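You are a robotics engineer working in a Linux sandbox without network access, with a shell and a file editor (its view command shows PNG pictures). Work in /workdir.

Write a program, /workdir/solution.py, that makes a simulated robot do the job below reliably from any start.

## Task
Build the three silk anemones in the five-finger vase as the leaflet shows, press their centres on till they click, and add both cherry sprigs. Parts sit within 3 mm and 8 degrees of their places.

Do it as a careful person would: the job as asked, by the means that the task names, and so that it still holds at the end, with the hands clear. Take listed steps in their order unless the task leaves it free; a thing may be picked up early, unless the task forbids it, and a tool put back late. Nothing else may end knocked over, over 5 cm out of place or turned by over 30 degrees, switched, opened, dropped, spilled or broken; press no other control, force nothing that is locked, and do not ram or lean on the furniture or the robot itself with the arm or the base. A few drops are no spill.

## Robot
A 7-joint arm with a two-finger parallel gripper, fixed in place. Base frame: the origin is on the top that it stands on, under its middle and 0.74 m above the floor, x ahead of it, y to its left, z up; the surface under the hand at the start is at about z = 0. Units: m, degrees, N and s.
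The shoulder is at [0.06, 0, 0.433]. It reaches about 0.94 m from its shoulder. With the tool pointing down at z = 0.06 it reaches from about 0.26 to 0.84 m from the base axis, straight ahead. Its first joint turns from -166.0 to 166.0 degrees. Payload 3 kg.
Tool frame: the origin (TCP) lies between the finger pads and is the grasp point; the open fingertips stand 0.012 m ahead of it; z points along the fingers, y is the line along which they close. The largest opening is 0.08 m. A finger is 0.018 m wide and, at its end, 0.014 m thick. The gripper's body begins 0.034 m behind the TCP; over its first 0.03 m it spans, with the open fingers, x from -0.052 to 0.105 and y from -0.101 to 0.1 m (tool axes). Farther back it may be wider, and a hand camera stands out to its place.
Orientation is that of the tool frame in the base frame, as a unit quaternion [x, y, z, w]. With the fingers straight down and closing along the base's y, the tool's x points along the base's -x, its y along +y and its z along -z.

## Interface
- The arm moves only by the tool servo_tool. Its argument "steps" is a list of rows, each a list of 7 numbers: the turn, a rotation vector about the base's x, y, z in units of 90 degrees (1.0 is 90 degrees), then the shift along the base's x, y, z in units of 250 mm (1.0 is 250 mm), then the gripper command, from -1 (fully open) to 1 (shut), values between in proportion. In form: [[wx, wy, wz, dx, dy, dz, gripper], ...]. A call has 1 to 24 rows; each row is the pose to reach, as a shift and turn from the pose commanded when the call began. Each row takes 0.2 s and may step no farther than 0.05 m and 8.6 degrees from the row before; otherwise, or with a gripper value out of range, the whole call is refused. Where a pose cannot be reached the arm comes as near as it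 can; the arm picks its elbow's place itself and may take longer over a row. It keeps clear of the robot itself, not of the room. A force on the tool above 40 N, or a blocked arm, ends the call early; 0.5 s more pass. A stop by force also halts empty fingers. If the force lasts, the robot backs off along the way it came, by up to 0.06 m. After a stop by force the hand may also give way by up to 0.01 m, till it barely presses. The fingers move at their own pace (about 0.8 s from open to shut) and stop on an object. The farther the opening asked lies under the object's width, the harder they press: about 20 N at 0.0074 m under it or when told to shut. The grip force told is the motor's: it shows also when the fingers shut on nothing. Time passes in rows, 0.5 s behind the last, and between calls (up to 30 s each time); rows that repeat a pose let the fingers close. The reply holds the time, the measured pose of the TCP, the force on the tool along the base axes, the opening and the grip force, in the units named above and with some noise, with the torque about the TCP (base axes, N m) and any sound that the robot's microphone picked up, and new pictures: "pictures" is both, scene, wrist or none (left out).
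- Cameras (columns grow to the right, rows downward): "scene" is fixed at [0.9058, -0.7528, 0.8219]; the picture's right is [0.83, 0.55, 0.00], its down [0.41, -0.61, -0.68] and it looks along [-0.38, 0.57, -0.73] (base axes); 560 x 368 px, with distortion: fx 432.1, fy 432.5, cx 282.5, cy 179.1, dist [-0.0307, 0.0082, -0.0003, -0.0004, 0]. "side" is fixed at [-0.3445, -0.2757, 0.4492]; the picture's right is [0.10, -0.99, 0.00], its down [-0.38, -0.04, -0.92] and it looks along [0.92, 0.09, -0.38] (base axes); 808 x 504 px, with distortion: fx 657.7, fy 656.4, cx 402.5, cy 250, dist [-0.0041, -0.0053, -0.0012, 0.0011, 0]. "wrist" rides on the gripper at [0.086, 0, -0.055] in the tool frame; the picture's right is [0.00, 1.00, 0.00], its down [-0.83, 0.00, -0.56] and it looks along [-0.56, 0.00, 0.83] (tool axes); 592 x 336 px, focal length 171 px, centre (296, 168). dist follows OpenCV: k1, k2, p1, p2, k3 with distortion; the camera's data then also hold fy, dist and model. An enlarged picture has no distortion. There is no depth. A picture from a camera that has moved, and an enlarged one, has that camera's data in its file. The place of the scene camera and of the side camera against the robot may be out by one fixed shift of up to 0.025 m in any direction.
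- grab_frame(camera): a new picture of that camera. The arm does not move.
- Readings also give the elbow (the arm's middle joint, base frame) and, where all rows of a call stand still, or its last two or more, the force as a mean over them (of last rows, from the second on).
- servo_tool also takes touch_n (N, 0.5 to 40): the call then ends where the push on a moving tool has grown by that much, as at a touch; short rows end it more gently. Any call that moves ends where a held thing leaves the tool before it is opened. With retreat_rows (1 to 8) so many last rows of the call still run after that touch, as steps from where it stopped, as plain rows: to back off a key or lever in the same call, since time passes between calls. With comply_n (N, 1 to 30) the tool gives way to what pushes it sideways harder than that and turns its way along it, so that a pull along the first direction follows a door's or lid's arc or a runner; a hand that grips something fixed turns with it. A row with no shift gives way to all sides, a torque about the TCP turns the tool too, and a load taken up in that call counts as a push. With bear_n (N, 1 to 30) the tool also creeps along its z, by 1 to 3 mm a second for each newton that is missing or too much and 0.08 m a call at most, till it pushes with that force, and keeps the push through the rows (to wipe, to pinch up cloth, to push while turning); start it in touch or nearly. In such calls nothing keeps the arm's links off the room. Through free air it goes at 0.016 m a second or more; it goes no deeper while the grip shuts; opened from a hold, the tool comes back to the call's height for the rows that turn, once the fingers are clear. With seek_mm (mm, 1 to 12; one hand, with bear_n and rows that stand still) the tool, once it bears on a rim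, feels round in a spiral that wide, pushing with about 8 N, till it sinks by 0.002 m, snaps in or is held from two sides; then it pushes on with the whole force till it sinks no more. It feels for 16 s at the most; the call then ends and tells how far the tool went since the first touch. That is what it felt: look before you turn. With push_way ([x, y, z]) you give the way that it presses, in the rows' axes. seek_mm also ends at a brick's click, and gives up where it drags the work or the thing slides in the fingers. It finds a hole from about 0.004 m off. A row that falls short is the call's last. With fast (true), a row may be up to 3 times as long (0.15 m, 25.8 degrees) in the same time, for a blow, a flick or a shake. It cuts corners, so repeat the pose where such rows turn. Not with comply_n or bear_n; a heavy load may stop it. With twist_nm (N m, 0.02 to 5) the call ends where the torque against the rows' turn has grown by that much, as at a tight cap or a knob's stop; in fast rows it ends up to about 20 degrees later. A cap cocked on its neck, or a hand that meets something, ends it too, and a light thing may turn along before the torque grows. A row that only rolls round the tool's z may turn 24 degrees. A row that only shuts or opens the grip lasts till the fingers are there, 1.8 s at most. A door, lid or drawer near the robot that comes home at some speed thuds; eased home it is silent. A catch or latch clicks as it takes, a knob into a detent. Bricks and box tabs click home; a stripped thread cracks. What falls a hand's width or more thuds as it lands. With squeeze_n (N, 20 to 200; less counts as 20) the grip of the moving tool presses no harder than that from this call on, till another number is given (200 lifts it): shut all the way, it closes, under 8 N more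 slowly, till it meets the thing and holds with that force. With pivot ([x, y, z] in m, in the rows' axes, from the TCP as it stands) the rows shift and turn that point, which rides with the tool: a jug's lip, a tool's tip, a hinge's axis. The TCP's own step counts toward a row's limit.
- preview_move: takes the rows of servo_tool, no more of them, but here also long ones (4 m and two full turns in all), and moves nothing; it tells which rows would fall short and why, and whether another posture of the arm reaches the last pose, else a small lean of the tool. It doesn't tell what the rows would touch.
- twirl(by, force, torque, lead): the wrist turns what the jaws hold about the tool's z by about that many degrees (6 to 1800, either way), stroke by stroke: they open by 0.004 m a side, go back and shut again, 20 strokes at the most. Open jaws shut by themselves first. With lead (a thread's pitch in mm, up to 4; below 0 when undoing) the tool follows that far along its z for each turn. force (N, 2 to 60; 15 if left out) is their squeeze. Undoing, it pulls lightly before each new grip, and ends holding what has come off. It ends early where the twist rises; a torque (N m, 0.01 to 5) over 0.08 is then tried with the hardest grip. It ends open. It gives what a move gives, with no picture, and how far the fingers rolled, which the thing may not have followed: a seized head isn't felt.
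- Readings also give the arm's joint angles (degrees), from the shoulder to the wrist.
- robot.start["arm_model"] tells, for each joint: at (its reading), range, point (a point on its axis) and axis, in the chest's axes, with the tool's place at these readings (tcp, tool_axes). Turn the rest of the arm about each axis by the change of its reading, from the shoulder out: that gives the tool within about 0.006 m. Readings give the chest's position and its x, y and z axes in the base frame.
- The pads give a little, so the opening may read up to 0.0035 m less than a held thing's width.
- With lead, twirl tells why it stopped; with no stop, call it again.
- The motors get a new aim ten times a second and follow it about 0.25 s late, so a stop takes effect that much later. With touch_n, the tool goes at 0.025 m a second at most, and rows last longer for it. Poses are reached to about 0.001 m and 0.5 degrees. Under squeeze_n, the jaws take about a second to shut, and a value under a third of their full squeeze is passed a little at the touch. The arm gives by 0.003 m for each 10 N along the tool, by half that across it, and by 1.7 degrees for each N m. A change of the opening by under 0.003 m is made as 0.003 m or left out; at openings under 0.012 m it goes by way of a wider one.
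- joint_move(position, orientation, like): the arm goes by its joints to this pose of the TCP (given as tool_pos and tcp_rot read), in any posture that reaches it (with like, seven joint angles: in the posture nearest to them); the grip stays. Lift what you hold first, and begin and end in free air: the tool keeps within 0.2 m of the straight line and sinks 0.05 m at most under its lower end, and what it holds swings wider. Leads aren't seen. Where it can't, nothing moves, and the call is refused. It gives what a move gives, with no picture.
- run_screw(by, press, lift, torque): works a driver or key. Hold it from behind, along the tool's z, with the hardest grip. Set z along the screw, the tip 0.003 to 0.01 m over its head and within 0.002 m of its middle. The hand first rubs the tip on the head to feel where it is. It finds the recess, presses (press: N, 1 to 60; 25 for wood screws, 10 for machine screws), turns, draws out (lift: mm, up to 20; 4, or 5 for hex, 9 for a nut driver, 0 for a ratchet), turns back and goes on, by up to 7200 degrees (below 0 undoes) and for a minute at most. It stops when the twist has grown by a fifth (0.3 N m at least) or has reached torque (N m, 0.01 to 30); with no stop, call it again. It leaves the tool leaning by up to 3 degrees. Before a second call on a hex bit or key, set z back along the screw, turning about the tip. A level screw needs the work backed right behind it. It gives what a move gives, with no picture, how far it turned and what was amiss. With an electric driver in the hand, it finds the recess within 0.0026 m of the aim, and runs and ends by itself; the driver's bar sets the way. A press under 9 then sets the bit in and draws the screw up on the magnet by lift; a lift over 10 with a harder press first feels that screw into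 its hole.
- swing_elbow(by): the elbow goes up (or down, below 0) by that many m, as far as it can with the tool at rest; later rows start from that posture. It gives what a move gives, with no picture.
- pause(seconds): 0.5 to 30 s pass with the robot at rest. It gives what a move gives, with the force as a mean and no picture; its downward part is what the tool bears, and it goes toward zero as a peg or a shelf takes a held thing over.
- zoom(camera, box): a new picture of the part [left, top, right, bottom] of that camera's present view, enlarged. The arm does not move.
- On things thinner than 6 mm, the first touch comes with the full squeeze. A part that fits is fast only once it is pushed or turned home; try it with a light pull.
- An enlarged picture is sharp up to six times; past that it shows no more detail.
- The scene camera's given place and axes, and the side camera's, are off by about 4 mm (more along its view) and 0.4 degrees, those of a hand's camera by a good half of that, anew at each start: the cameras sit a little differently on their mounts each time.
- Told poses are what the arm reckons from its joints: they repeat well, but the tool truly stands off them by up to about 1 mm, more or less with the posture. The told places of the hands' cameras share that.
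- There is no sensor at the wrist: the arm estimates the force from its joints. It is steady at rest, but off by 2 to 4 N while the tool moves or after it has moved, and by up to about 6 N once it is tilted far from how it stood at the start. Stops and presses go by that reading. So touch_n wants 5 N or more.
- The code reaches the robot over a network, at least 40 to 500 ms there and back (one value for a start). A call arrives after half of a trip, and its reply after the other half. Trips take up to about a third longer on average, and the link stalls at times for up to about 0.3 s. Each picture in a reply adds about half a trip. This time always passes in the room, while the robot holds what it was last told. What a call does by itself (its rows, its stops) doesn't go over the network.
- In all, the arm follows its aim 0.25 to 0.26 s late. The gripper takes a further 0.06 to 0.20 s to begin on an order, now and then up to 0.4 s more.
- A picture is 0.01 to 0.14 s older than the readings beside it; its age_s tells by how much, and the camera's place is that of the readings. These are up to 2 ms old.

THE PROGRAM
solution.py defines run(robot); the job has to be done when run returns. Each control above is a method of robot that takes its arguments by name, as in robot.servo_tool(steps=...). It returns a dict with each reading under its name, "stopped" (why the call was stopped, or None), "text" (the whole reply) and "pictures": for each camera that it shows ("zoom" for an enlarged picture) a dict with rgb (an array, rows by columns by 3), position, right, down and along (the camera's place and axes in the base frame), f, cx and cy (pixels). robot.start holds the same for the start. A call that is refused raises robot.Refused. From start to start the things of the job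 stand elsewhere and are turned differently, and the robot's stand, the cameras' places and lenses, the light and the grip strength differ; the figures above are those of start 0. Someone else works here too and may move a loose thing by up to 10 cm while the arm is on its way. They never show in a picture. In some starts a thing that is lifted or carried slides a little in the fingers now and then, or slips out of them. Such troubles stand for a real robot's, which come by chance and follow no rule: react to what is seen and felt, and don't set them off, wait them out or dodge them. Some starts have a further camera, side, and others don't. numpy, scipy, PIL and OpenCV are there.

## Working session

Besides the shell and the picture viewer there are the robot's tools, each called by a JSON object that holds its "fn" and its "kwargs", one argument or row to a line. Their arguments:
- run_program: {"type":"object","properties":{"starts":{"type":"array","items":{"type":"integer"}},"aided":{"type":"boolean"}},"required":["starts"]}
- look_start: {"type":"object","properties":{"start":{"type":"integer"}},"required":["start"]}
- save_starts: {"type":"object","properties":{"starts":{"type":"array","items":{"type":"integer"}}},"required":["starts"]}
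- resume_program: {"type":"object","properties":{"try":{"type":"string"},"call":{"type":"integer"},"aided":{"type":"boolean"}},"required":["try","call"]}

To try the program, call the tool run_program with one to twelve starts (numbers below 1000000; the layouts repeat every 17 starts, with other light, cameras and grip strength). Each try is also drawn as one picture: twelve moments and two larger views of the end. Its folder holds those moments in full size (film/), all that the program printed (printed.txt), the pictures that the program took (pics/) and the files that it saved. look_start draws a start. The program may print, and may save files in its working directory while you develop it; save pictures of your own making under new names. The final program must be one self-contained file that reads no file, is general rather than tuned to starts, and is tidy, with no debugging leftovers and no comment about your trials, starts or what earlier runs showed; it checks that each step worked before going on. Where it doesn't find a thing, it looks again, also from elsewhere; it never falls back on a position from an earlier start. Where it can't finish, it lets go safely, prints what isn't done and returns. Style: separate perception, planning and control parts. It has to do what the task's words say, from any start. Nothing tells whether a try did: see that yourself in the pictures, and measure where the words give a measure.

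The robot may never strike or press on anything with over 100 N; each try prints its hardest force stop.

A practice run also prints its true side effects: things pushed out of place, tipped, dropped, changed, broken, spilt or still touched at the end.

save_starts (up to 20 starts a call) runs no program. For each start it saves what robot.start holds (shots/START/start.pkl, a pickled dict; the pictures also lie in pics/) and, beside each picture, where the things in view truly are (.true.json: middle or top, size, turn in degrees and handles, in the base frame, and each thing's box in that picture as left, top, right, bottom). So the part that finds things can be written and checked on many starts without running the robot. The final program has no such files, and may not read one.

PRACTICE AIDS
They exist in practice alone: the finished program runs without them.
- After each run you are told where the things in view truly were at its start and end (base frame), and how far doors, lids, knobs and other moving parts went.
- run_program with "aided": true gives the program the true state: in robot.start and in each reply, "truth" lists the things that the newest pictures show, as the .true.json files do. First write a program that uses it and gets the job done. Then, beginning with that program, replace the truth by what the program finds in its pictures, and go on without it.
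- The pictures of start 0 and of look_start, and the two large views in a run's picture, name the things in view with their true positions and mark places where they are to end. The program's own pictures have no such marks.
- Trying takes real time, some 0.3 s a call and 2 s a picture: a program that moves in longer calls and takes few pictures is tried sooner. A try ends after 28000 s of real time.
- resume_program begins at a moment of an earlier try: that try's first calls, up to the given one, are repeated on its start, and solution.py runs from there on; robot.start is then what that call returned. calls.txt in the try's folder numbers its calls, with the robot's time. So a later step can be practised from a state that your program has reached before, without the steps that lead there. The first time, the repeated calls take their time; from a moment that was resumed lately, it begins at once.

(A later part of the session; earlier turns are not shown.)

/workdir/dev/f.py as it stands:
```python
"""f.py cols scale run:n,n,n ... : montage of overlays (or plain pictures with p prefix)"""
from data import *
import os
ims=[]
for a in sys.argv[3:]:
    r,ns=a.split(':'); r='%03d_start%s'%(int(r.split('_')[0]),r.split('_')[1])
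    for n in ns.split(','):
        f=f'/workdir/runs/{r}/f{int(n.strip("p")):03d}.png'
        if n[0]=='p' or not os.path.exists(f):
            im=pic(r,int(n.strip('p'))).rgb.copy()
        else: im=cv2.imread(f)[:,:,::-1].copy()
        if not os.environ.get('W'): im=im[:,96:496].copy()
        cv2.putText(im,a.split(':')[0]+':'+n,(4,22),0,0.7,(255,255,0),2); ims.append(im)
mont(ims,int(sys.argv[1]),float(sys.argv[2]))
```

```bash
cd /workdir; cat dev/src/50_task.py; cat dev/src/34_plans.py
```

```text
# ======================================================================================
# The job
# ======================================================================================

@dataclass(frozen=True)
class Step:
    tube: int
    kind: Kind
    colour: str

    def __str__(self):
        return f"{Part(self.kind, self.colour, None)} for tube {self.tube + 1}"


FLOWERS = {0: "red", 4: "blue", 2: "white"}    # tube and colour; the tall middle one is dressed last
STEPS = ([Step(2, LONG_STEM, "green"), Step(0, SHORT_STEM, "green"), Step(4, SHORT_STEM, "green")]
         + [Step(tube, kind, colour or petals)
            for kind, colour in ((CALYX, "green"), (LARGE_RING, None), (SMALL_RING, None), (CENTRE, "dark"))
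            for tube, petals in FLOWERS.items()]
         + [Step(1, SPRIG, "pink"), Step(3, SPRIG, "pink")])


class Job:
    ATTEMPTS = 12

    def __init__(self, robot):
        self.first_pictures = [Picture(data) for data in robot.start["pictures"].values()]
        self.scene = Scene()
        self.mover = Mover(robot, self.scene)
        self.arm, self.planner, self.lookout = self.mover.arm, self.mover.planner, Lookout(self.mover)
        self.todo = list(STEPS)
        self.failed_grasps, self.failed_placings = [], []    # the tool's rotations that didn't work in this step

    # ---- picking up ----

    def restock(self, kind, colour, near=None):
        """Find the parts of this sort that are still needed but not known."""
        needed = sum(step.kind is kind and step.colour == colour and not self.placed(step) for step in self.todo)
        for _ in range(needed):
            if len(self.scene.stock(kind, colour)) >= needed or not self.lookout.find(kind, colour, near):
                break

    def plan_grasp(self, part, grasp, without=()):
        return self.planner.grasp(self.mover.space([part, *without]), part, grasp, self.arm.q, self.failed_grasps)

    def any_grasp(self, parts, without=()):
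        """One of the parts and a plan for taking it, if only to move it; None if there is none."""
        grasps = chain(((part, grasp) for part in parts for grasp in grasps_of(part)),
                       ((part, grasp) for part in parts
                        for grasp in makeshift_grasps_of(part, self.mover.space([part, *without]).spheres)))
        options = ((part, self.plan_grasp(part, grasp, without)) for part, grasp in grasps)
        return next((option for option in options if option[1]), None)

    def in_the_way(self, part):
        """The loose parts round this one that keep the hand from it."""
        others = sorted(self.scene.loose, key=lambda other: np.linalg.norm((other.middle - part.middle)[:2]))[1:5]
        if not self.any_grasp([part], others):
            return []
        for other in others[::-1]:
            rest = [kept for kept in others if kept is not other]
            if rest and self.any_grasp([part], rest):
                others = rest
        return others

    def choose(self, step, parts):
        """The part and the plan for taking it that serve best for both taking and placing."""
        best, placings = (np.inf, None, None), {}
        for part, grasp in sorted(((part, grasp) for part in parts for grasp in grasps_of(part)),
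                                  key=lambda option: abs(pitch_of(option[1].held))):
            pitch = round(pitch_of(grasp.held))
            cost = abs(pitch) * 0.05
            if cost >= best[0] or not step.kind.pitches[0] <= pitch <= step.kind.pitches[1]:
                continue
            if pitch not in placings:
                placings[pitch] = self.plan_placing(step.tube, step.kind, grasp.held)
            cost += placings[pitch].cost if placings[pitch] else np.inf
            plan = cost < best[0] and self.plan_grasp(part, grasp)
            if plan and cost + plan.cost < best[0]:
                best = (cost + plan.cost, part, plan)
        return best[1:]

    def pick(self, part, plan):
        arm, mover, kind, held = self.arm, self.mover, part.kind, part.spot.in_tool(plan.work)
        self.failed_grasps.append(plan.work.R)
        arm.grip(plan.opening)
        mover.travel(plan)
        in_sight = self.lookout.measure(part, 0.012)
        if not in_sight:
            self.lookout.confirm(part)
            mover.travel(plan)
        back = plan.ready.p - plan.work.p
        grasp = pose_holding(held, part.spot, plan.work.R)
        arm.line(grasp.shifted(back * 0.6), rest=0)
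        try:
            if not arm.line(grasp, touch_n=8):
                raise Missing(part, part.middle) if arm.touched else Trouble(f"the arm doesn't reach the {part}")
            if not self.lookout.measure(part, 0.004) and in_sight:
                raise Missing(part, part.middle)
            arm.settle(pose_holding(held, part.spot, plan.work.R))
            arm.grip(0.0)
            if not kind.widths[0] < arm.opening < kind.widths[1]:
                arm.grip(plan.opening)
                raise Missing(part, part.middle)
            mover.part, mover.held = part, once_gripped(kind, part.spot.in_tool(arm.pose))
            self.scene.loose.remove(part)
            self.failed_grasps.pop()
        finally:
            arm.line(arm.aim.shifted(back), step=0.01)
        mover.check_hold()

    def set_down(self):
        """Leave the held part on a free place of the table; returns that place."""
        arm, mover, part, held = self.arm, self.mover, self.mover.part, self.mover.held
        plan = self.planner.setting_down(mover.space(), self.scene.table, part.kind, held, arm.q)
        mover.travel(plan)
        self.failed_grasps.append(plan.work.R)
        for _ in range(5):
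            arm.line(plan.work, touch_n=6)
            place = held.in_base(arm.pose).at(part.kind.height / 2)
            mover.let_go()
            if part.kind in RINGS:    # the table pushes off a rim that clings to a pad
                arm.line(plan.work.shifted(UP * (lowest_height(UP @ plan.work.R) - plan.work.p[2])), step=0.003)
                arm.grip(Arm.FULL_OPENING)
            arm.line(plan.ready)
            if not mover.catches(part, held):
                return place
        raise Trouble(f"the {part} doesn't leave the fingers")

    def shift(self, parts):
        """Move one of the parts to where, or turn it so that, it can be taken better; else one that is in the way."""
        option = self.any_grasp(parts) or self.any_grasp(self.in_the_way(parts[0]))
        if option is None:
            raise Lost("it is out of the hand's reach")
        self.pick(*option)
        self.restock(option[0].kind, option[0].colour, self.set_down())

    def shut_in(self, part):
        """Whether the growing flowers would keep the hand from this part."""
        later = replace(self.scene, loose=[], stacks=[[] for _ in self.scene.stacks])
        for step in STEPS[:max(i for i, step in enumerate(STEPS) if step.kind is part.kind)]:
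            later.stacks[step.tube].append(Part(step.kind, step.colour, later.seat(step.tube, step.kind)))
        space = Space(self.mover.kin, later.spheres(), later.walls())
        return not any(self.planner.grasp(space, part, grasp, self.arm.q) for grasp in grasps_of(part))

    def clear_tight_places(self):
        """Move away the parts that would get shut in; one that turns up elsewhere is judged anew."""
        judged = set()
        for _ in range(4):
            for part in [part for part in self.scene.loose if not part.sunk and part not in judged]:
                judged.add(part)
                try:
                    if part in self.scene.loose and self.shut_in(part):
                        self.shift([part])
                except Trouble as trouble:
                    self.mend(trouble)

    def take(self, step):
        """Get a part into the hand so that it can be put in place, or at least nearer to that."""
        if not self.scene.stock(step.kind, step.colour):
            self.restock(step.kind, step.colour)
        parts = self.scene.stock(step.kind, step.colour)
        if not parts:
            raise Lost("it isn't to be seen")
        part, plan = self.choose(step, parts)
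        if plan:
            self.pick(part, plan)
        else:
            self.shift(parts)

    # ---- putting in place ----

    def placed(self, step):
        return any(part.kind is step.kind for part in self.scene.stacks[step.tube])

    def plan_placing(self, tube, kind, held, squeeze=0.0):
        scene, entry = self.scene, self.scene.entry(tube)
        home = (entry.foot - scene.seat(tube, kind).foot) @ entry.axis
        return self.planner.placing(self.mover.space(scene.stacks[tube][:1]), kind, held, entry,
                                    (least_depth(kind), home), self.arm.q, self.failed_placings, squeeze)

    def bring(self, tube):
        """Carry the held part over its place; the depth that it may go to, None if it can't be made out."""
        mover = self.mover
        for _ in range(4):
            if self.arm.opening < mover.part.kind.widths[0]:
                raise Trouble(f"the {mover.part} hangs askew in the fingers")
            plan, entry = self.plan_placing(tube, mover.part.kind, mover.held, 0.002), self.scene.entry(tube)
            if plan is None:
                raise Trouble(f"no way to put the {mover.part} in place")
            depth = (entry.foot - plan.work.to_base(mover.held.foot)) @ entry.axis
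            mover.travel(plan)
            moved = self.lookout.measure_held()
            if moved is None or moved < 0.004:
                return None if moved is None else depth
        return None

    def insert(self, tube, entry, depth, wary):
        """Lower the held part into the tube or onto the pin; whether it went far enough.

        When wary, the hand looks at the part on the way and backs out if it has moved in the fingers.
        """
        arm, mover, kind = self.arm, self.mover, self.mover.part.kind
        least = least_depth(kind)
        enough = max(least, depth - 0.009) if kind in RODS else least    # a rod that jams isn't in line with its tube

        def reached():
            mover.check_hold()
            return (entry.foot - arm.pose.to_base(mover.held.foot)) @ entry.axis

        def sound():
            return not wary or self.lookout.still_holds(tube, reached())
        level = pose_holding(mover.held, entry, arm.pose.R)
        above = level.shifted(entry.axis * ((arm.pose.p - level.p) @ entry.axis))
        near = level.shifted(entry.axis * 0.003)
        arm.line(above, rest=0)
        if not arm.line(near, step=0.005, touch_n=8):
            if reached() < -0.004 and arm.touched:
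                mover.held = Spot(mover.held.at(reached()), mover.held.axis)
        elif arm.settle(near) and sound():
            bottom = arm.aim.shifted(-entry.axis * (0.003 + depth))
            for _ in range(2):
                arm.line(bottom, step=0.004, touch_n=8)
                if not least < reached() < depth - 0.003:
                    break
            _log("DEPTH", mover.part, tube, round(reached() * 1000, 1), round(depth * 1000, 1))
            if reached() > enough - 0.0005 and sound():
                return True
        arm.line(above)
        mover.check_hold()
        return False

    def seated(self, step):
        """The step's part as it would sit home."""
        sunk = Vase.DEPTH - Vase.FUNNEL_DEPTH if step.kind in RODS else 0.0
        return Part(step.kind, step.colour, self.scene.seat(step.tube, step.kind), sunk)

    def release(self, step):
        """Let the part drop home and draw back; False if it has stayed in the fingers."""
        arm, mover, part, held = self.arm, self.mover, self.seated(step), self.mover.held
        mover.let_go()
        arm.line(arm.aim.shifted(part.spot.axis * HOVER), step=0.015)
        if self.lookout.sees_home(step.tube, part):
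            self.scene.stacks[step.tube].append(part)
            return True
        if not mover.catches(part, held):
            raise Missing(part, part.spot.foot)
        return False

    def place(self, step):
        doubts = 0
        for attempt in range(6):
            depth = self.bring(step.tube)
            entry = None if depth is None else self.lookout.measure_entry(step.tube)
            if entry and self.insert(step.tube, entry, depth, attempt < 4):
                if self.release(step):
                    return
                if step.kind in RINGS:
                    break
            self.failed_placings.append(self.arm.pose.R)
            doubts += depth is not None and (entry is None or step.kind in RODS)
            if doubts == 2:
                raise VaseMoved("the vase isn't where it was")
        raise Trouble(f"the {self.mover.part} doesn't go on")

    def press(self, tube):
        """Press the centre on till it clicks."""
        arm, stack = self.arm, self.scene.stacks[tube]
        centre, axis = stack[-1], stack[-1].spot.axis
        arm.grip(0.0)
        plan = self.planner.pressing(self.mover.space([stack[0], centre]),
                                     Spot(centre.spot.at(CENTRE.height), axis), arm.q)
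        self.mover.travel(plan)
        arm.line(plan.work.shifted(axis * 0.008))
        for force in (12, 16, 20, 25):
            arm.line(plan.work.shifted(-axis * 0.012), step=0.003, touch_n=force)
            _log("PRESS", force, ((arm.pose.p - plan.work.p) @ axis * 1000).round(2))
            if arm.clicked:
                break
        arm.line(plan.ready)
        if not arm.clicked:
            raise Missing(stack.pop(), centre.spot.foot)

    # ---- the order of the work ----

    def mend(self, trouble, step=None):
        """Bring the scene and the hand into a state from which the work can go on."""
        scene, part = self.scene, self.mover.part
        if isinstance(trouble, VaseMoved):
            self.lookout.look_again(doubt_vase=True)
        elif part is not None:
            self.restock(part.kind, part.colour, self.set_down())
        elif isinstance(trouble, Missing):
            if trouble.part in scene.loose:
                scene.loose.remove(trouble.part)
            elif step and np.linalg.norm((trouble.near - scene.entry(step.tube).foot)[:2]) < 0.06:
                part = self.seated(step)
                scene.stacks[step.tube].append(part)
                if not self.lookout.sees_home(step.tube, part, from_sides=True):
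                    scene.stacks[step.tube].pop()
            self.restock(trouble.part.kind, trouble.part.colour, trouble.near)

    def do_step(self, step):
        """Returns None when the step is done, else what kept it from being done."""
        trouble, self.failed_grasps, self.failed_placings, self.arm.clicked = None, [], [], False
        for _ in range(self.ATTEMPTS):
            try:
                if trouble:
                    self.mend(trouble, step)
                    trouble = None
                if not self.placed(step) and self.mover.part is None:
                    self.take(step)
< truncated lines 314-395 >
...rt


def pose_holding(held, target, near):
    """The tool's pose that puts a spot given in tool axes on the target, turned least from near."""
    axis = near @ held.axis
    R = turn(unit(np.cross(axis, target.axis)) * np.radians(angle_between(axis, target.axis))) @ near
    return Pose(target.foot - R @ held.foot, R)


def up_in_tool(pitch):
    return UP @ tool_rotation(0.0, pitch)


def pitch_of(held):
    """The tool's pitch at which the held part stands upright."""
    return np.degrees(np.arctan2(-held.axis[0], -held.axis[2]))


def pad_stretch(pitch, height):
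    """The two ends of the pads' stretch that lies this high over their lowest corner, in tool axes."""
    pad = sheet(np.array([-0.009, 0, -0.009]), [0.018, 0, 0], [0, 0, 0.021], 0.0005)
    above = pad @ up_in_tool(pitch)
    stretch = pad[np.abs(above - above.min() - height) < 0.0004]
    return stretch[[stretch[:, 0].argmin(), stretch[:, 0].argmax()]]


def grasps_of(part):
    """The ways to take a part that stands upright, lies on its side or is upside down."""
    kind, spot = part.kind, part.spot
    if spot.axis[2] > 0.5:
        return [Grasp(Spot(-up_in_tool(pitch) * (kind.hold + 0.012 * np.cos(np.radians(pitch))
                                                 + 0.009 * abs(np.sin(np.radians(pitch)))), up_in_tool(pitch)),
                      tool_rotation(YAWS, pitch, spot.axis))
                for pitch in (0, -10, 10, -20, 20, -30, -40, -44, -48) + (30, 40, 50, 57, -55, -65) * (kind in RODS)]
    if spot.axis[2] < -0.999:
        ways = [(pitch, tool_rotation(YAWS, pitch)) for pitch in (-45, -35, 0)]
    else:
        yaw = np.arctan2(spot.axis[1], spot.axis[0])
        ways = [(pitch, tool_rotation([yaw + side], pitch))
                for pitch in (-45, -48, -51, -38, -30, -15, 0, 20) for side in (0, np.pi)]
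    height = np.clip(spot.at(kind.waist)[2] - 0.001, 0.002, 0.009)
    return [Grasp(Spot(pad_stretch(pitch, height).mean(0) - spot.axis @ turns[0] * kind.waist, spot.axis @ turns[0]),
                  turns) for pitch, turns in ways]


def edge_grasps_of(part):
    """Ways to take a small part with the very edges of the pads."""
    kind, found = part.kind, []
    height = np.clip(part.spot.at(kind.waist)[2] - 0.002, 0.002, 0.005)
    for beyond, pitch in product((-0.002, 0.12 * kind.radius, 0.25 * kind.radius), (0, -20, 20, -35, -48, -54, 27)):
        ends, turns = pad_stretch(pitch, height), tool_rotation(YAWS, pitch)
        axes = part.spot.axis @ turns
        found += [Grasp(Spot(end + unit(end - other) * beyond - axes * kind.waist, axes), turns)
                  for end, other in (ends, ends[::-1])]
    return found


def skewed_grasps_of(rod, spheres):
    """Ways to take a lying rod anywhere along it; also askew, where the shutting jaws have room to swing it round."""
    kind, spot, found, own = rod.kind, rod.spot, [], rod.spheres()[::3]
    yaws = np.arctan2(spot.axis[1], spot.axis[0]) + np.array([0, np.pi])

    def room(grip, angle):
        points = grip + (own[:, :3] - grip) @ turn(UP * angle).T
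        return (cdist(points, spheres[:, :3]) - spheres[:, 3] - own[:, 3:]).min()
    need = min(room(spot.foot, 0.0), 0.004) - 0.001
    for skew, along in product(np.radians([0, 20, -20, 40, -40, 60, -60]),
                               (*np.linspace(kind.waist, 0.01, 5), kind.height - 0.01)):
        grip, radius = spot.at(along), kind.radius_at(along + np.linspace(-0.03, 0.03, 13)).max()
        opening = 2 * (radius / np.cos(skew) + 0.012 * abs(np.tan(skew))) + 0.012
        if opening < 0.08 and all(room(grip, skew * share) > need for share in (0.33, 0.66, 1)):
            for pitch in (0, -20, 20, -35, -48):
                middle = pad_stretch(pitch, np.clip(grip[2] - 0.001, 0.002, 0.009)).mean(0)
                turns = tool_rotation(yaws + skew, pitch)
                found.append(Grasp(Spot(middle - spot.axis @ turns * along, spot.axis @ turns), turns, opening))
    return found


def makeshift_grasps_of(part, spheres):
    """Ways to take a part that are only good for moving it on the table."""
    if part.kind not in RODS:
        return edge_grasps_of(part)
    return skewed_grasps_of(part, spheres) if part.spot.axis[2] <= 0.5 else []


def once_gripped(kind, held):
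    """Where the part lies in tool axes after the jaws have shut on it."""
    if kind not in RODS or abs(held.axis[1]) < 0.2:
        return held
    along, axis = -held.foot[1] / held.axis[1], unit(held.axis * [1, 0, 1])
    return Spot(held.at(along) - axis * along, axis)


def release_pitch(kind, held):
    """The tool's pitch for leaving a part on the table: a rod lying, the rest so that they end upright."""
    pitch = pitch_of(held)
    if kind in RODS:
        return np.clip(pitch - np.copysign(90, pitch), -45, 25)
    return 45 if pitch > 55 else np.clip(pitch, -45, 25)


def lowest_height(up):
    """The tool's height at which the hand is just clear of the table; up is given in tool axes."""
    return 0.002 - (hand_boxes(0.0)[:, CORNERS, np.arange(3)] @ up).min()


def open_width(kind):
    return min(0.08, max(0.024, kind.widths[1] + 0.012))


def least_depth(kind):
    """How far the part's foot has to be under its entry before it may be let go."""
    return 0.011 if kind in RODS else 0.0025 if kind in (SMALL_RING, CENTRE) else 0.005


def repeats(turns, failed):
    """How many of the failed rotations each of these is like; endless for one that has failed twice."""
    traces = np.einsum("aij,bij->ab", turns, np.reshape(failed, (-1, 3, 3)))
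    return np.where((traces > 2.96).sum(1) < 2, (traces > 2.4).sum(1), np.inf)


def crowding(gap, roomy):
    return np.maximum(0, 1 - gap / roomy) ** 2


class Planner:
    """Chooses among the ways to hold the hand: in reach, clear of things, with a free view."""

    def __init__(self, kinematics, mount):
        self.kin, self.mount = kinematics, mount

    def _best(self, space, ready, work, costs, opening, near):
        best = None
        for i in np.argsort(costs):
            if not np.isfinite(costs[i]) or (best and costs[i] >= best.cost - 0.05):
                break
            poses = [Pose(pose.p[i], pose.R[i]) for pose in (ready, work) if pose]
            posture = space.posture(poses, opening, near)
            if posture and (best is None or costs[i] + posture[0] < best.cost):
                best = Plan(costs[i] + posture[0], posture[1], poses[0], poses[-1], opening)
        return best

    def _sight(self, space, poses, target):
        return space.sight_gap(poses.p + poses.R @ self.mount.p, target)

    def overhead(self, space, under, target, outward, near, opening, load):
        """The camera high over a place, or as near it as the arm reaches well, aimed at the target
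        with the picture's long side along outward."""
        rel = (under - self.kin.shoulder) * [1, 1, 0]
        aside = rel - outward * (rel @ outward)
        rel = aside + outward * max(rel @ outward, np.sqrt(max(0.3 ** 2 - aside @ aside, 0)))
        under = self.kin.shoulder * [1, 1, 0] + unit(rel) * min(np.linalg.norm(rel), 0.6)
        yaw = np.arctan2(outward[1], outward[0]) + np.radians([90, -90, 90, -90])
        eyes = under + np.outer([0.47, 0.47, 0.52, 0.52], UP)
        sight = target - eyes
        R = tool_rotation(yaw, np.degrees(np.arctan2(np.sum(sight * heading(yaw), 1), -sight[:, 2])) - 20)
        poses = Pose(eyes - R @ self.mount.p, R)
        costs = np.where(space.hand_gap(poses, opening, load) > 0.02, 0.0, np.inf)
        return self._best(space, poses, None, costs, opening, near)

    def view(self, space, target, distance, yaws, slants, near, opening, load, costs):
        """A pose that shows the target from one of these yaws, each at its cost, and slants (degrees from upright)."""
        aheads = (35, 25, 45)     # of the line of sight, against the tool's axis
        yaw, slant, ahead = (a.ravel() for a in np.meshgrid(yaws, slants, aheads, indexing="ij"))
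        R = tool_rotation(yaw, slant - ahead)
        eyes = target + distance * (UP * np.cos(np.radians(slant))[:, None]
                                    - heading(yaw) * np.sin(np.radians(slant))[:, None])
        poses = Pose(eyes - R @ self.mount.p, R)
        sight = np.array([space.sight_gap(eye[None], eye + 0.8 * (target - eye))[0] for eye in eyes])
        costs = (np.repeat(costs, len(slants) * len(aheads)) + 2 * crowding(sight, 0.02)
                 + 0.01 * (np.abs(slant - slants[0]) + np.abs(ahead - aheads[0])))
        free = (space.hand_gap(poses, opening, load) > 0.02) & (sight > 0)
        return self._best(space, poses, None, np.where(free, costs, np.inf), opening, near)

    def grasp(self, space, part, grasp, near, failed=()):
        """The hand over the part and round it; the space holds everything but the part."""
        kind, spot, R = part.kind, part.spot, grasp.turns
        work = Pose(spot.foot - apply(R, grasp.held.foot), R)
        back = np.broadcast_to(spot.axis, work.p.shape) if part.sunk else unit(UP - R[:, :, 2])
        ready, opening = work.shifted(back * HOVER), max(open_width(kind), grasp.opening)
        gaps = np.min([space.hand_gap(work.shifted(back * HOVER * share), opening, low_pads=True)
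                       for share in (0, 0.5, 1)], 0)
        seen = spot.at(0.05 if kind is SPRIG else kind.height - 0.006) + UP * 0.004
        costs = 3 * crowding(gaps, 0.02) + 2 * repeats(R, failed) + sum(
            2 * crowding(self._sight(space, poses, seen), 0.012) for poses in (ready, work))
        return self._best(space, ready, work, np.where(gaps > 0.003, costs, np.inf), opening, near)

    def _waiting(self, kind, held):
        """Where the entry lies in tool axes while the part waits, so that the camera looks down on it
        past the part."""
        eye = self.mount.p - held.foot
        height = eye @ held.axis
        out = np.linalg.norm(eye - height * held.axis)
        wait = max(0.018 if kind in RODS else 0.025, 0.75 * out - height)
        aside = 0.0
        for above, radius in ((0, 0.008),) if kind in RODS else kind.outline:
            share = (above + wait) / (height + wait)
            if share < 0.8:
                aside = max(aside, (radius + 0.007 - out * share) / (1 - share))
        return held.foot - held.axis * wait + unit(eye - height * held.axis) * aside, wait

    def placing(self, space, kind, held, entry, depths, near, failed, squeeze):
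        """The held part near an entry (a pin's tip or a tube's mouth), and as deep as it may go.

        Depths are those of its foot under the entry: the least at which it may be let go, and where
        it sits home. The opened fingers may come closer to things than they should by squeeze.
        """
        R = frame_about(entry.axis) @ turn(YAWS[:, None] * UP) @ frame_about(held.axis).T
        level, (waiting, wait) = Pose(entry.foot - R @ held.foot, R), self._waiting(kind, held)
        ready, width, load = Pose(entry.foot - R @ waiting, R), open_width(kind), Load(kind, held)

        def gaps_at(deep, opening):
            return space.hand_gap(level.shifted(-entry.axis * deep), opening)
        gaps = np.min([space.hand_gap(poses, width, load) for poses in (ready, level.shifted(entry.axis * wait))]
                      + [gaps_at(deep, width) + squeeze for deep in (-wait / 2, depths[0])], 0)
        depth, goes = np.full(len(YAWS), -1.0), gaps > 0.001
        for deep, opening, room in ([(deep, np.mean(kind.widths), 0.001) for deep in depths[0] + FINE_DEPTHS]
                                    + [(deep, width, 0.005) for deep in np.linspace(*depths, 5)[1:]]):
            goes &= gaps_at(deep, opening) > room
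            depth[goes] = deep
        sight = np.minimum(*(self._sight(space, ready, target)
                             for target in (entry.at(0.004), ready.p + R @ held.foot)))
        costs = (3 * crowding(gaps, 0.015) + (depths[1] - depth) * 20 + 3 * crowding(sight, 0.008) + 8 * (sight < 0.002)
                 + crowding(self._sight(space, level, entry.at(0.004)), 0.008) + 3 * repeats(R, failed))
        work = level.shifted(-entry.axis * depth[:, None])
        return self._best(space, ready, work, np.where(depth > 0, costs, np.inf), width, near)

    def pressing(self, space, top, near):
        """The shut fingertips over a top, and on it."""
        for pitch in (0, -10, 10, -20, -30):
            R = tool_rotation(YAWS, pitch, top.axis)
            work = Pose(top.at(-0.009) + R[:, :, 2] * -0.021, R)
            ready = work.shifted(top.axis * 0.04)
            gaps = np.minimum(space.hand_gap(ready, 0.0), space.hand_gap(work, 0.0))
            costs = 3 * crowding(gaps, 0.015) + 3 * crowding(self._sight(space, ready, top.at(0.004)), 0.008)
            plan = self._best(space, ready, work, np.where(gaps > 0.002, costs, np.inf), 0.0, near)
            if plan:
                return plan
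        return None

    def _regrasp_cost(self, space, kind, spot, near):
        """How hard it will be to take a part, once it has toppled from this spot, from the side of its top."""
        part = Part(kind, "", resting(kind, spot.at(kind.height / 2), unit(spot.axis * [1, 1, 0])))
        plan = self.grasp(space, part, min(grasps_of(part), key=lambda grasp: abs(pitch_of(grasp.held) - 42)), near)
        return min(plan.cost, 12) if plan else 12

    def setting_down(self, space, table, kind, held, near):
        """The held part over a free place well inside the table, and as low there as the hand goes."""
        pitch, here = release_pitch(kind, held), self.kin.forward(near).p
        up, load = up_in_tool(pitch), Load(kind, held)
        height = max(0.001 - (load.points @ up).min(), lowest_height(up))
        topples = kind in RODS or held.axis @ up < 0.5
        places = table.grid(0.06 if topples else 0.03).points().reshape(-1, 3)
        reach = np.linalg.norm((places - self.kin.shoulder)[:, :2], axis=1)
        free = (cdist(places, space.spheres[:, :3]) - space.spheres[:, 3]).min(1)
        order = np.argsort(4 * crowding(free, 0.13) + 6 * crowding(table.room(places), 0.22)
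                           + ((reach - 0.52) / 0.2) ** 2 + np.linalg.norm(places - here, axis=1))
        R, plans = tool_rotation(YAWS[::1 + topples], pitch), []
        for place in places[order[:12]]:
            work = Pose(np.tile(place + UP * height, (len(R), 1)), R)
            gaps = space.hand_gap(work.shifted(UP * 0.015), open_width(kind), load)
            costs = np.where(gaps > 0.012, crowding(gaps, 0.02), np.inf)
            for i in np.flatnonzero(np.isfinite(costs) & topples):
                costs[i] += 2 * self._regrasp_cost(space, kind, held.in_base(Pose(work.p[i], R[i])), near)
            plan = self._best(space, work.shifted(UP * HOVER), work, costs, open_width(kind), near)
            if plan and (not topples or plan.cost < 5):
                return plan
            plans += [plan] if plan else []
        return min(plans, key=lambda plan: plan.cost, default=None)
```

```bash
cd /workdir; ls runs | tail -15; ls runs/068_start161; awk -v a=0 -v b=55 -F'[][]' '$2>=a && $2<=b' runs/068_start161/log.txt | cut -c1-200 | head -80; cat runs/068_start161/printed.txt | tail -5
```

```text
065_start156
066_start145
067_start145
068_start157
068_start158
068_start159
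068_start160
068_start161
068_start162
068_start163
068_start164
068_start165
068_start166
068_start167
068_start168
calls.txt
f007.png
f008.png
f009.png
f010.png
f012.png
f013.png
f014.png
f017.png
f018.png
f019.png
f020.png
f021.png
f022.png
f025.png
f026.png
f027.png
f028.png
f029.png
f032.png
f033.png
f034.png
f035.png
f036.png
f039.png
f040.png
f041.png
f042.png
f043.png
f044.png
f045.png
f046.png
f047.png
f048.png
f049.png
f050.png
f051.png
f052.png
f053.png
f054.png
f055.png
f056.png
f057.png
f058.png
f059.png
f060.png
f061.png
f062.png
f063.png
f064.png
f065.png
f066.png
f067.png
f068.png
f069.png
f070.png
f071.png
f072.png
f073.png
f074.png
f075.png
f076.png
f077.png
f078.png
f079.png
f080.png
f081.png
f082.png
f083.png
f084.png
f085.png
f086.png
f087.png
f088.png
f089.png
f090.png
f091.png
f092.png
f093.png
f094.png
f095.png
f096.png
f097.png
f098.png
f099.png
f103.png
f104.png
f105.png
f106.png
film
film.png
log.txt
p001.pkl
p002.pkl
p003.pkl
p004.pkl
p005.pkl
p006.pkl
p007.pkl
p008.pkl
p009.pkl
p010.pkl
p011.pkl
p012.pkl
p013.pkl
p014.pkl
p015.pkl
p016.pkl
p017.pkl
p018.pkl
p019.pkl
p020.pkl
p021.pkl
p022.pkl
p023.pkl
p024.pkl
p025.pkl
p026.pkl
p027.pkl
p028.pkl
p029.pkl
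p030.pkl
p031.pkl
p032.pkl
p033.pkl
p034.pkl
p035.pkl
p036.pkl
p037.pkl
p038.pkl
p039.pkl
p040.pkl
p041.pkl
p042.pkl
p043.pkl
p044.pkl
p045.pkl
p046.pkl
p047.pkl
p048.pkl
p049.pkl
p050.pkl
p051.pkl
p052.pkl
p053.pkl
p054.pkl
p055.pkl
p056.pkl
p057.pkl
p058.pkl
p059.pkl
p060.pkl
p061.pkl
p062.pkl
p063.pkl
p064.pkl
p065.pkl
p066.pkl
p067.pkl
p068.pkl
p069.pkl
p070.pkl
p071.pkl
p072.pkl
p073.pkl
p074.pkl
p075.pkl
p076.pkl
p077.pkl
p078.pkl
p079.pkl
p080.pkl
p081.pkl
p082.pkl
p083.pkl
p084.pkl
p085.pkl
p086.pkl
p087.pkl
p088.pkl
p089.pkl
p090.pkl
p091.pkl
p092.pkl
p093.pkl
p094.pkl
p095.pkl
p096.pkl
p097.pkl
p098.pkl
p099.pkl
p100.pkl
p101.pkl
p102.pkl
p103.pkl
p104.pkl
p105.pkl
p106.pkl
p107.pkl
p108.pkl
p109.pkl
pics
printed.txt
solution.py
state0051.pkl
state0084.pkl
state0119.pkl
state0162.pkl
state0194.pkl
state0233.pkl
state0268.pkl
state0297.pkl
state0332.pkl
state0362.pkl
state0401.pkl
state0443.pkl
state0470.pkl
[22]   fit fit_vase<locate_vase [7, 8, 9, 10] sup 0.86 vis 4.33 [-0.94 -1.34  0.  ] [ 0.    0.   -0.12] [0.85 0.85 0.89 0.86] [-0.57 -1.93 -3.56] [-0.04  0.07  0.04]
[27] survey -> centre [ 377. -174.]; calyx [ 309. -212.]; blue large ring [ 457. -241.]; white small ring [ 591. -229.]; white large ring [645. -22.]; red small ring [ 649. -141.]; centre [ 198. -145.
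[27] pick calyx [ 105.24 -148.9     0.  ] pitch -48 cost 2.05 q [-77.  33.  -2. 155.  14.  41.  -4.]
[32]   fit fit_part<fit_at [12] sup 0.02 vis 1.00 [ 4.23 -5.88 -0.  ] [0. 0. 0.]
[35]   fit fit_part<fit_at [13] sup 0.00 vis 1.00 [-1.66  1.1   0.  ] [0. 0. 0.]
[37]   fit fit_part<fit_at [14] sup 0.00 vis 1.00 [6.18 7.46 0.01] [0. 0. 0.]
[37] !! pick Missing the calyx isn't where it should be
[37] find !! green calyx [ 0.11 -0.15  0.01]
[45] examine [  54.62 -135.9     0.  ]
[51]   fit fit_part<fit_fallen [17, 18] sup 0.89 vis 1.00 [-0.94  1.36 -1.27] [0.47 0.23 0.09] [0.92 0.86]
[51]   fit fit_part<fit_fallen [17] sup 0.90 vis 1.00 [-0.08 -0.08  0.22] [-0.15 -0.33  0.01]
[51]   fit fit_part<fit_fallen [18] sup 0.92 vis 1.00 [ 0.16 -0.24  0.03] [-0.4  -0.12  0.  ]
[51] FALLEN calyx (array([  54.42, -128.96,    5.  ]), array([0., 0., 1.])) 0.91
[51] find -> True
[51] !! shift Lost it is out of the hand's reach
[51] do_step 2 long stem green cpu 18
[51] pick long stem [315.33  52.5    6.  ] pitch -20 cost 0.43 q [  7.  -6.   5. 168.   2.  39.   0.]
Not done: the calyx for tube 3: it is out of the hand's reach.
Not done: the white large ring for tube 3: the part under it is lacking.
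Not done: the white small ring for tube 3: the part under it is lacking.
Not done: the centre for tube 3: the part under it is lacking.
```

```bash
cd /workdir/dev; W=1 python3 f.py 2 1.0 68_161:p17,p18,p12,p14; cat src/30_kinematics.py | sed -n 1,330p
```

```text
# ======================================================================================
# Planning: the arm's kinematics and its shape
# ======================================================================================

def spins(axis, angles):
    """Rotations about one axis by many angles."""
    x, y, z = axis
    k = np.array([[0, -z, y], [z, 0, -x], [-y, x, 0]])
    angles = np.asarray(angles)[..., None, None]
    return np.eye(3) + np.sin(angles) * k + (1 - np.cos(angles)) * (k @ k)


def apply(rotations, vectors):
    return (rotations @ np.asarray(vectors)[..., None])[..., 0]


def swing(axis, start, end):
    """Angle about the axis that turns start towards end."""
    start, end = (v - np.multiply.outer(v @ axis, axis) for v in (start, end))
    return np.arctan2(np.cross(start, end) @ axis, np.sum(start * end, -1))


def swings_to_dot(axis, vector, other, value):
    """Both angles about the axis after which vector . other is the value; NaN if none."""
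    fixed = (vector @ axis) * (other @ axis)
    size = np.linalg.norm(np.cross(vector, axis), axis=-1) * np.linalg.norm(np.cross(other, axis), axis=-1)
    ratio = (value - fixed) / np.maximum(size, 1e-12)
    spread = np.where(np.abs(ratio) <= 1, np.arccos(np.clip(ratio, -1, 1)), np.nan)
    middle = swing(axis, vector, other)
    return middle + spread, middle - spread


class Kinematics:
    """Forward and inverse kinematics from the arm's own description; angles in radians."""

    SQUARE = np.radians([0.0, 0.0, 0.0, 90.0, 0.0, 90.0, 0.0])   # upper arm up, forearm level
    ROLLS = np.radians(np.arange(-204.0, 119.0, 4.0))
    # Spheres round the links in the square posture: link, middle from the shoulder, radius.
    SPHERES = np.array([
        (0, 0.0, 0.0, -0.305, 0.074), (0, 0.0, 0.0, -0.27, 0.078), (0, 0.0, 0.0, -0.235, 0.078),
        (0, -0.07, 0.0, -0.29, 0.085), (0, 0.0, 0.0, -0.195, 0.075),
        (0, 0.0, 0.0, -0.15, 0.07), (1, 0.0, -0.02, -0.08, 0.064), (1, 0.0, -0.03, 0.0, 0.063),
        (1, 0.0, -0.075, 0.0, 0.06), (2, 0.0, 0.03, 0.0, 0.063), (2, 0.0, 0.075, 0.0, 0.06),
        (2, 0.0, 0.02, 0.08, 0.064), (2, 0.0, 0.0, 0.16, 0.062),
        (3, 0.0, 0.0, 0.23, 0.065), (3, 0.083, 0.06, 0.316, 0.062), (4, 0.083, -0.06, 0.316, 0.062),
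        (4, 0.17, 0.0, 0.398, 0.065), (5, 0.24, 0.0, 0.398, 0.06), (5, 0.3, 0.05, 0.398, 0.05),
        (5, 0.35, 0.08, 0.398, 0.04), (5, 0.4, 0.085, 0.398, 0.04), (5, 0.4665, 0.078, 0.398, 0.056),
        (5, 0.4665, 0.035, 0.398, 0.056), (6, 0.4665, -0.005, 0.398, 0.056),
        (6, 0.51, -0.005, 0.398, 0.056), (6, 0.5545, 0.0, 0.435, 0.05), (6, 0.5545, 0.0, 0.385, 0.05)])
    TRUNK, FOREARM = slice(0, 13), slice(18, None)

    def __init__(self, start):
        model = start["arm_model"]
        chest = Pose(np.array(start["chest position"]), np.array(start["chest axes"]).T)
        self.limits = np.radians(model["range"])
        self.rest = np.radians(model["at"])
        self.points = chest.to_base(model["point"])
        self.axes = unit(np.array(model["axis"]) @ chest.R.T)
        self.tool = Pose(chest.to_base(model["tcp"]), chest.R @ np.array(model["tool_axes"]).T)
        R, t = self.links(self.SQUARE)
        self.tool = Pose(R[7] @ self.tool.p + t[7], R[7] @ self.tool.R)
        self.points, self.axes = apply(R[:7], self.points) + t[:7], apply(R[:7], self.axes)
        self.rest = self.SQUARE
        self.shoulder, self.elbow, self.wrist = self.points[[1, 3, 5]]

    def links(self, q):
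        """Turn and shift of the base and of each link."""
        q = np.asarray(q)
        R, t = [np.broadcast_to(np.eye(3), q.shape[:-1] + (3, 3))], [np.zeros(q.shape[:-1] + (3,))]
        for i in range(7):
            step = spins(self.axes[i], q[..., i] - self.rest[i])
            t.append(t[-1] + apply(R[-1], self.points[i] - step @ self.points[i]))
            R.append(R[-1] @ step)
        return np.stack(R, -3), np.stack(t, -2)

    def forward(self, q):
        R, t = self.links(q)
        return Pose(R[..., 7, :, :] @ self.tool.p + t[..., 7, :], R[..., 7, :, :] @ self.tool.R)

    def spheres(self, q):
        R, t = self.links(q)
        link = self.SPHERES[:, 0].astype(int)
        return apply(R[..., link, :, :], self.shoulder + self.SPHERES[:, 1:4]) + t[..., link, :]

    def inverse(self, pose, margin=np.radians(1.5), rolls=ROLLS):
        """The postures that reach the pose, one row each, sampled over the last joint."""
        a, shoulder, wrist = self.axes, self.shoulder, self.wrist
        whole = pose.R @ self.tool.R.T
        undo = spins(a[6], -rolls)
        R = whole @ undo
        centre = pose.p + (self.points[6] + undo @ (wrist - self.points[6]) - self.tool.p) @ whole.T
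        upper, fore = shoulder - self.elbow, wrist - self.elbow
        span = np.sum((centre - shoulder) ** 2, -1)
        bends = swings_to_dot(a[3], fore, upper, (upper @ upper + fore @ fore - span) / 2)
        seen = apply(np.swapaxes(R, -1, -2), shoulder - centre)
        found = []
        for q4 in bends:
            R4 = spins(a[3], q4)
            held = self.elbow + np.swapaxes(R4, -1, -2) @ upper - wrist
            for q6 in swings_to_dot(a[5], seen, a[4], held @ a[4]):
                R6 = spins(a[5], q6)
                q5 = swing(a[4], apply(R6, seen), held)
                R123 = R @ np.swapaxes(R4 @ spins(a[4], q5) @ R6, -1, -2)
                arm = R123 @ a[2]
                for q2 in swings_to_dot(a[1], a[2], a[0], arm @ a[0]):
                    R2 = spins(a[1], q2)
                    q1 = swing(a[0], R2 @ a[2], arm)
                    rest = np.swapaxes(spins(a[0], q1) @ R2, -1, -2) @ R123
                    q3 = swing(a[2], a[1], rest @ a[1])
                    found.append(np.stack([q1, q2, q3, q4, q5, q6, rolls], -1))
        q = np.concatenate(found) + self.SQUARE
        middle = self.limits.mean(1)
        q = (q - middle + np.pi) % (2 * np.pi) - np.pi + middle
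        return q[np.all((q > self.limits[:, 0] + margin) & (q < self.limits[:, 1] - margin), 1)]

    def strain(self, q):
        """Low for an upright, untwisted posture that is far from the joints' ends."""
        room = np.minimum(q - self.limits[:, 0], self.limits[:, 1] - q)
        tight = np.maximum(0, 1 - room / np.radians(10)) ** 2
        stretched = np.maximum(0, 1 - (q[..., 3] - np.radians(27)) / np.radians(25)) ** 2
        lean = np.sin(q[..., 1]) * np.sin(q[..., 2])
        return 0.25 * q[..., 2] ** 2 + 6 * lean ** 2 + 0.6 * q[..., 4] ** 2 + tight.sum(-1) + stretched


def hand_boxes(opening):
    """The hand as boxes in the tool frame: low corner and high corner. The first two are the pads."""
    y = opening / 2
    fingers = [((-0.009, y, -0.009), (0.009, y + 0.015, 0.012)),
               ((-0.0105, y, -0.02), (0.0105, y + 0.023, -0.005)),
               ((-0.0105, y, -0.036), (0.0105, y + 0.027, -0.018))]
    boxes = []
    for low, high in fingers:
        boxes += [(low, high), ((low[0], -high[1], low[2]), (high[0], -low[1], high[2]))]
    return np.array(boxes + [
        ((-0.021, -0.102, -0.125), (0.021, 0.104, -0.034)), ((-0.031, -0.05, -0.11), (0.031, 0.05, -0.06)),
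        ((-0.053, -0.03, -0.082), (-0.02, 0.03, -0.044)), ((0.074, -0.014, -0.085), (0.107, 0.014, -0.046)),
        ((0.02, -0.007, -0.102), (0.08, 0.007, -0.068)), ((-0.044, -0.044, -0.17), (0.044, 0.044, -0.106)),
        ((0.0, -0.086, -0.152), (0.075, 0.0, -0.106))])


CORNERS = np.array([(i, j, k) for i in (0, 1) for j in (0, 1) for k in (0, 1)])


def box_gaps(boxes, points):
    """Distance from each point to the nearest of the boxes."""
    best = np.full(points.shape[:-1], np.inf, np.float32)
    coordinates = np.moveaxis(points, -1, 0).astype(np.float32, order="C")
    for box in boxes.astype(np.float32):
        np.minimum(best, sum((x - np.clip(x, low, high)) ** 2 for x, low, high in zip(coordinates, *box)), out=best)
    return np.sqrt(best)


@dataclass
class Load:
    """A held part, in tool axes."""
    kind: Kind
    held: Spot

    @cached_property
    def points(self):
        return np.vstack([circle(self.held.at(height), self.held.axis, radius, 12)
                          for height, radius in self.kind.outline])

    def gaps(self, points):
        height = (points - self.held.foot) @ self.held.axis
        out = np.linalg.norm(points - self.held.at(height), axis=-1)
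        return np.min([np.hypot(np.maximum(out - max(a, b), 0), height - np.clip(height, low, high))
                       for (low, a), (high, b) in zip(self.kind.outline, self.kind.outline[1:])], 0)


STAND = ((-0.24, -0.13, 0.07), (0.155, 0.22, 0.1))   # the plate that carries the arm, as a box


def robot_stand():
    """The plate that carries the arm and the round foot under it, as spheres."""
    low, high = np.array(STAND) + [[0.004], [-0.004]]
    length, width, thickness = np.diag(high - low)
    sides = [sheet(corner, edge, thickness, 0.012) for corner, edge in
             ((low, length), (low, width), (low + width, length), (low + length, width))]
    top = sheet(low + 0.011, length * 0.94, width * 0.94, 0.024)
    foot = circle(np.array([0.0, 0.0, 0.035]), UP, 0.105, 36)
    mast = segment([-0.19, 0.17, 0.1], [-0.19, 0.17, 0.9], 0.04)
    return np.vstack([balls(np.vstack(sides), 0.007), balls(top, 0.018), balls(foot, 0.03), balls(mast, 0.04)])


class Space:
    """Obstacles (spheres, walls, the table top and the arm's stand) and the gaps that the robot keeps from them."""

    ARM_MARGIN = 0.012       # extra room for the links, as the arm picks its elbow's place itself
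    OWN_MARGIN = 0.03        # the arm stops by itself when it comes this near its own trunk
    TABLE_CREDIT = 0.004     # the table's height is known better than the places of things

    def __init__(self, kinematics, spheres, walls=(), table=None):
        self.kin, self.walls, self.table = kinematics, list(walls), table
        self.spheres = np.vstack([robot_stand(), np.reshape(spheres, (-1, 4))])

    def _near(self, points, reach):
        points = points.reshape(-1, 3)
        centres = self.spheres[:, :3]
        inside = np.all((centres > points.min(0) - reach) & (centres < points.max(0) + reach), 1)
        return self.spheres[inside]

    def hand_gap(self, poses, opening, load=None, low_pads=False):
        """Least gap of the hand and its load for each of many poses."""
        boxes = hand_boxes(opening)
        own = np.vstack([*boxes[:, CORNERS, np.arange(3)]] + ([load.points] if load else []))
        bounds = np.array([(own.min(0), own.max(0))])
        corners = poses.p[:, None] + own @ np.swapaxes(poses.R, 1, 2)
        gap = corners[..., 2].min(1) + self.TABLE_CREDIT
        if low_pads:    # they may go right down to the table
            gap = np.where(gap > self.TABLE_CREDIT - 0.001, corners[:, 16:, 2].min(1) + self.TABLE_CREDIT, 0.0)
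        for point, normal in self.walls:
            gap = np.minimum(gap, ((corners - point) @ normal).min(1))
        for at in range(0, len(gap), 32):
            some = slice(at, at + 32)
            near = self._near(corners[some], 0.06)
            if len(near):
                local = (near[:, :3] - poses.p[some, None]) @ poses.R[some]
                gaps = box_gaps(bounds, local) - near[:, 3]
                close = gaps < 0.05
                exact = np.minimum(box_gaps(boxes, local[close]), load.gaps(local[close]) if load else np.inf)
                gaps[close] = exact - np.broadcast_to(near[:, 3], close.shape)[close]
                gap[some] = np.minimum(gap[some], gaps.min(1))
        return np.minimum(gap, 0.05)

    def arm_gap(self, q, opening=0.08):
        """Least gap of the links from the room, and of the hand and forearm from the trunk."""
        kin = self.kin
        centres, radii = kin.spheres(q), kin.SPHERES[:, 4]
        trunk, moving = centres[:, kin.TRUNK], centres[:, kin.TRUNK.stop:]
        sizes = radii[kin.TRUNK.stop:] + self.ARM_MARGIN
        gap = (moving[..., 2] - sizes).min(1)
        for point, normal in self.walls:
            gap = np.minimum(gap, ((moving - point) @ normal - sizes).min(1))
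        near = self._near(moving, 0.13)
        if len(near):
            apart = (cdist(moving.reshape(-1, 3), near[:, :3]) - near[:, 3]).min(1)
            gap = np.minimum(gap, (apart.reshape(len(q), -1) - sizes).min(1))
        apart = np.linalg.norm(centres[:, kin.FOREARM, None] - trunk[:, None], axis=-1)
        gap = np.minimum(gap, (apart - radii[kin.FOREARM, None] - radii[kin.TRUNK]).min((1, 2)) - self.OWN_MARGIN)
        tool = kin.forward(q)
        own = box_gaps(hand_boxes(opening), (trunk - tool.p[:, None]) @ tool.R) - radii[kin.TRUNK]
        return np.minimum(np.minimum(gap, own.min(1) - 0.8 * self.OWN_MARGIN), 0.05)

    def gap(self, q, opening, load=None):
        return np.minimum(self.arm_gap(q, opening), self.hand_gap(self.kin.forward(q), opening, load))

    def sight_gap(self, eyes, target):
        """How far the line from each eye to its target, or to the one target, passes from the obstacles."""
        near = self._near(np.vstack([eyes, target]), 0.04)
        if not len(near):
            return np.full(len(eyes), 0.05)
        way, rel = eyes - target, near[:, None, :3] - target
        share = np.clip(np.sum(rel * way, -1) / np.sum(way * way, 1), 0, 1)
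        return (np.linalg.norm(rel - share[..., None] * way, axis=-1) - near[:, 3:]).min(0)

    def hazard(self, points):
        """How likely a part that drops from each point is to go over the table's edge, or on or against a thing."""
        scatter = 0.025 + 0.2 * np.maximum(points[..., 2], 0)
        apart = cKDTree(self.spheres[:, :2]).query(points[..., :2])[0]
        return np.exp(-np.maximum(self.table.room(points), 0) / scatter) + 0.25 * np.exp(-apart / scatter)

    def posture(self, poses, opening, near, need=0.003):
        """The best posture at the first pose from which the arm can follow the others: (cost, q)."""
        kin = self.kin
        q = kin.inverse(poses[0])
        if not len(q):
            return None
        cost = kin.strain(q) + 0.03 * np.sum((q - near) ** 2, 1)
        best = np.argsort(cost)[:24]
        q, cost = q[best], cost[best]
        gap = self.arm_gap(q, opening)
        for pose in poses[1:]:
            later = kin.inverse(pose)
            if not len(later):
                return None
            apart = np.abs(q[:, None] - later)
            apart[..., [0, 2]] *= np.clip(np.abs(q[:, None, 1:2]) * 2, 0.3, 1)
            apart = apart.max(2)
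            travel = apart.min(1)
            # Where the joints have far to go, the arm may as well swing its elbow the other way.
            likely = apart <= np.maximum(np.minimum(2.5 * travel - 0.3, 0.8), travel)[:, None]
            gaps = np.full(len(later), np.inf)
            gaps[likely.any(0)] = self.arm_gap(later[likely.any(0)], opening)
            gap = np.minimum(gap, np.where(likely, gaps, np.inf).min(1))
            cost = (cost + 0.5 * kin.strain(later[apart.argmin(1)])
                    + np.where(travel < 0.45, (np.maximum(travel - 0.22, 0) / 0.1) ** 2, np.inf))
        cost = np.where(gap >= need, cost + np.maximum(0, 1 - gap / 0.025) ** 2, np.inf)
        return (cost.min(), q[cost.argmin()]) if np.isfinite(cost.min()) else None


class PathPlanner:
    """A short way through joint space between two postures that keeps a margin from things."""

    LEVERS = np.array([0.7, 0.7, 0.4, 0.5, 0.3, 0.35, 0.12])   # the most that a radian moves the hand

    def __init__(self, space, opening, load, start, goal, margin):
        self.space, self.kin, self.opening, self.load, self.margin = space, space.kin, opening, load, margin
        self.ends, self.limits = np.array([start, goal]), (self.kin.limits + [0.05, -0.05]).T
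        self.end_poses, self.end_gaps = self.kin.forward(self.ends), space.gap(self.ends, opening, load)

    def _clear(self, q):
        """Near an end that stands closer to things than the margin, that much gap will do."""
        tool, ends = self.kin.forward(q), self.end_poses
        apart = (np.linalg.norm(tool.p[:, None] - ends.p, axis=-1)
                 + 0.1 * np.linalg.norm(tool.R[:, None] - ends.R, axis=(2, 3)))
        need = np.minimum(self.margin, (self.end_gaps + 5 * self.margin * apart).min(1) - 0.002)
        return self.space.gap(q, self.opening, self.load) >= need

    def _steps(self, a, b):
        return np.linspace(a, b, int(np.abs(b - a) @ self.LEVERS / 0.015) + 3)

    def _free(self, a, b):
        q = self._steps(a, b)
        return self._clear(q[2::6]).all() and self._clear(q).all()

    def _nearest(self, pose, q):
        """The posture at the pose that is most like this one, in a list; empty if there is none."""
        options = self.kin.inverse(pose, np.radians(2.5))
        return list(options[np.argsort(np.sum((options - q) ** 2, 1) + 0.3 * self.kin.strain(options))[:1]])

    def _lifted(self, q):
        pose = self.kin.forward(q)
        out = unit((pose.p - self.kin.shoulder) * [1, 1, 0])
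        reach = (pose.p - self.kin.shoulder) @ out
        upright = frame_about(-pose.R[:, 2]).T @ pose.R
        found = []
        for height in (0.05, 0.1, 0.16, 0.23, 0.32):
            ease = out * np.clip(np.clip(reach, 0.38, 0.65) - reach, -height, height)
```

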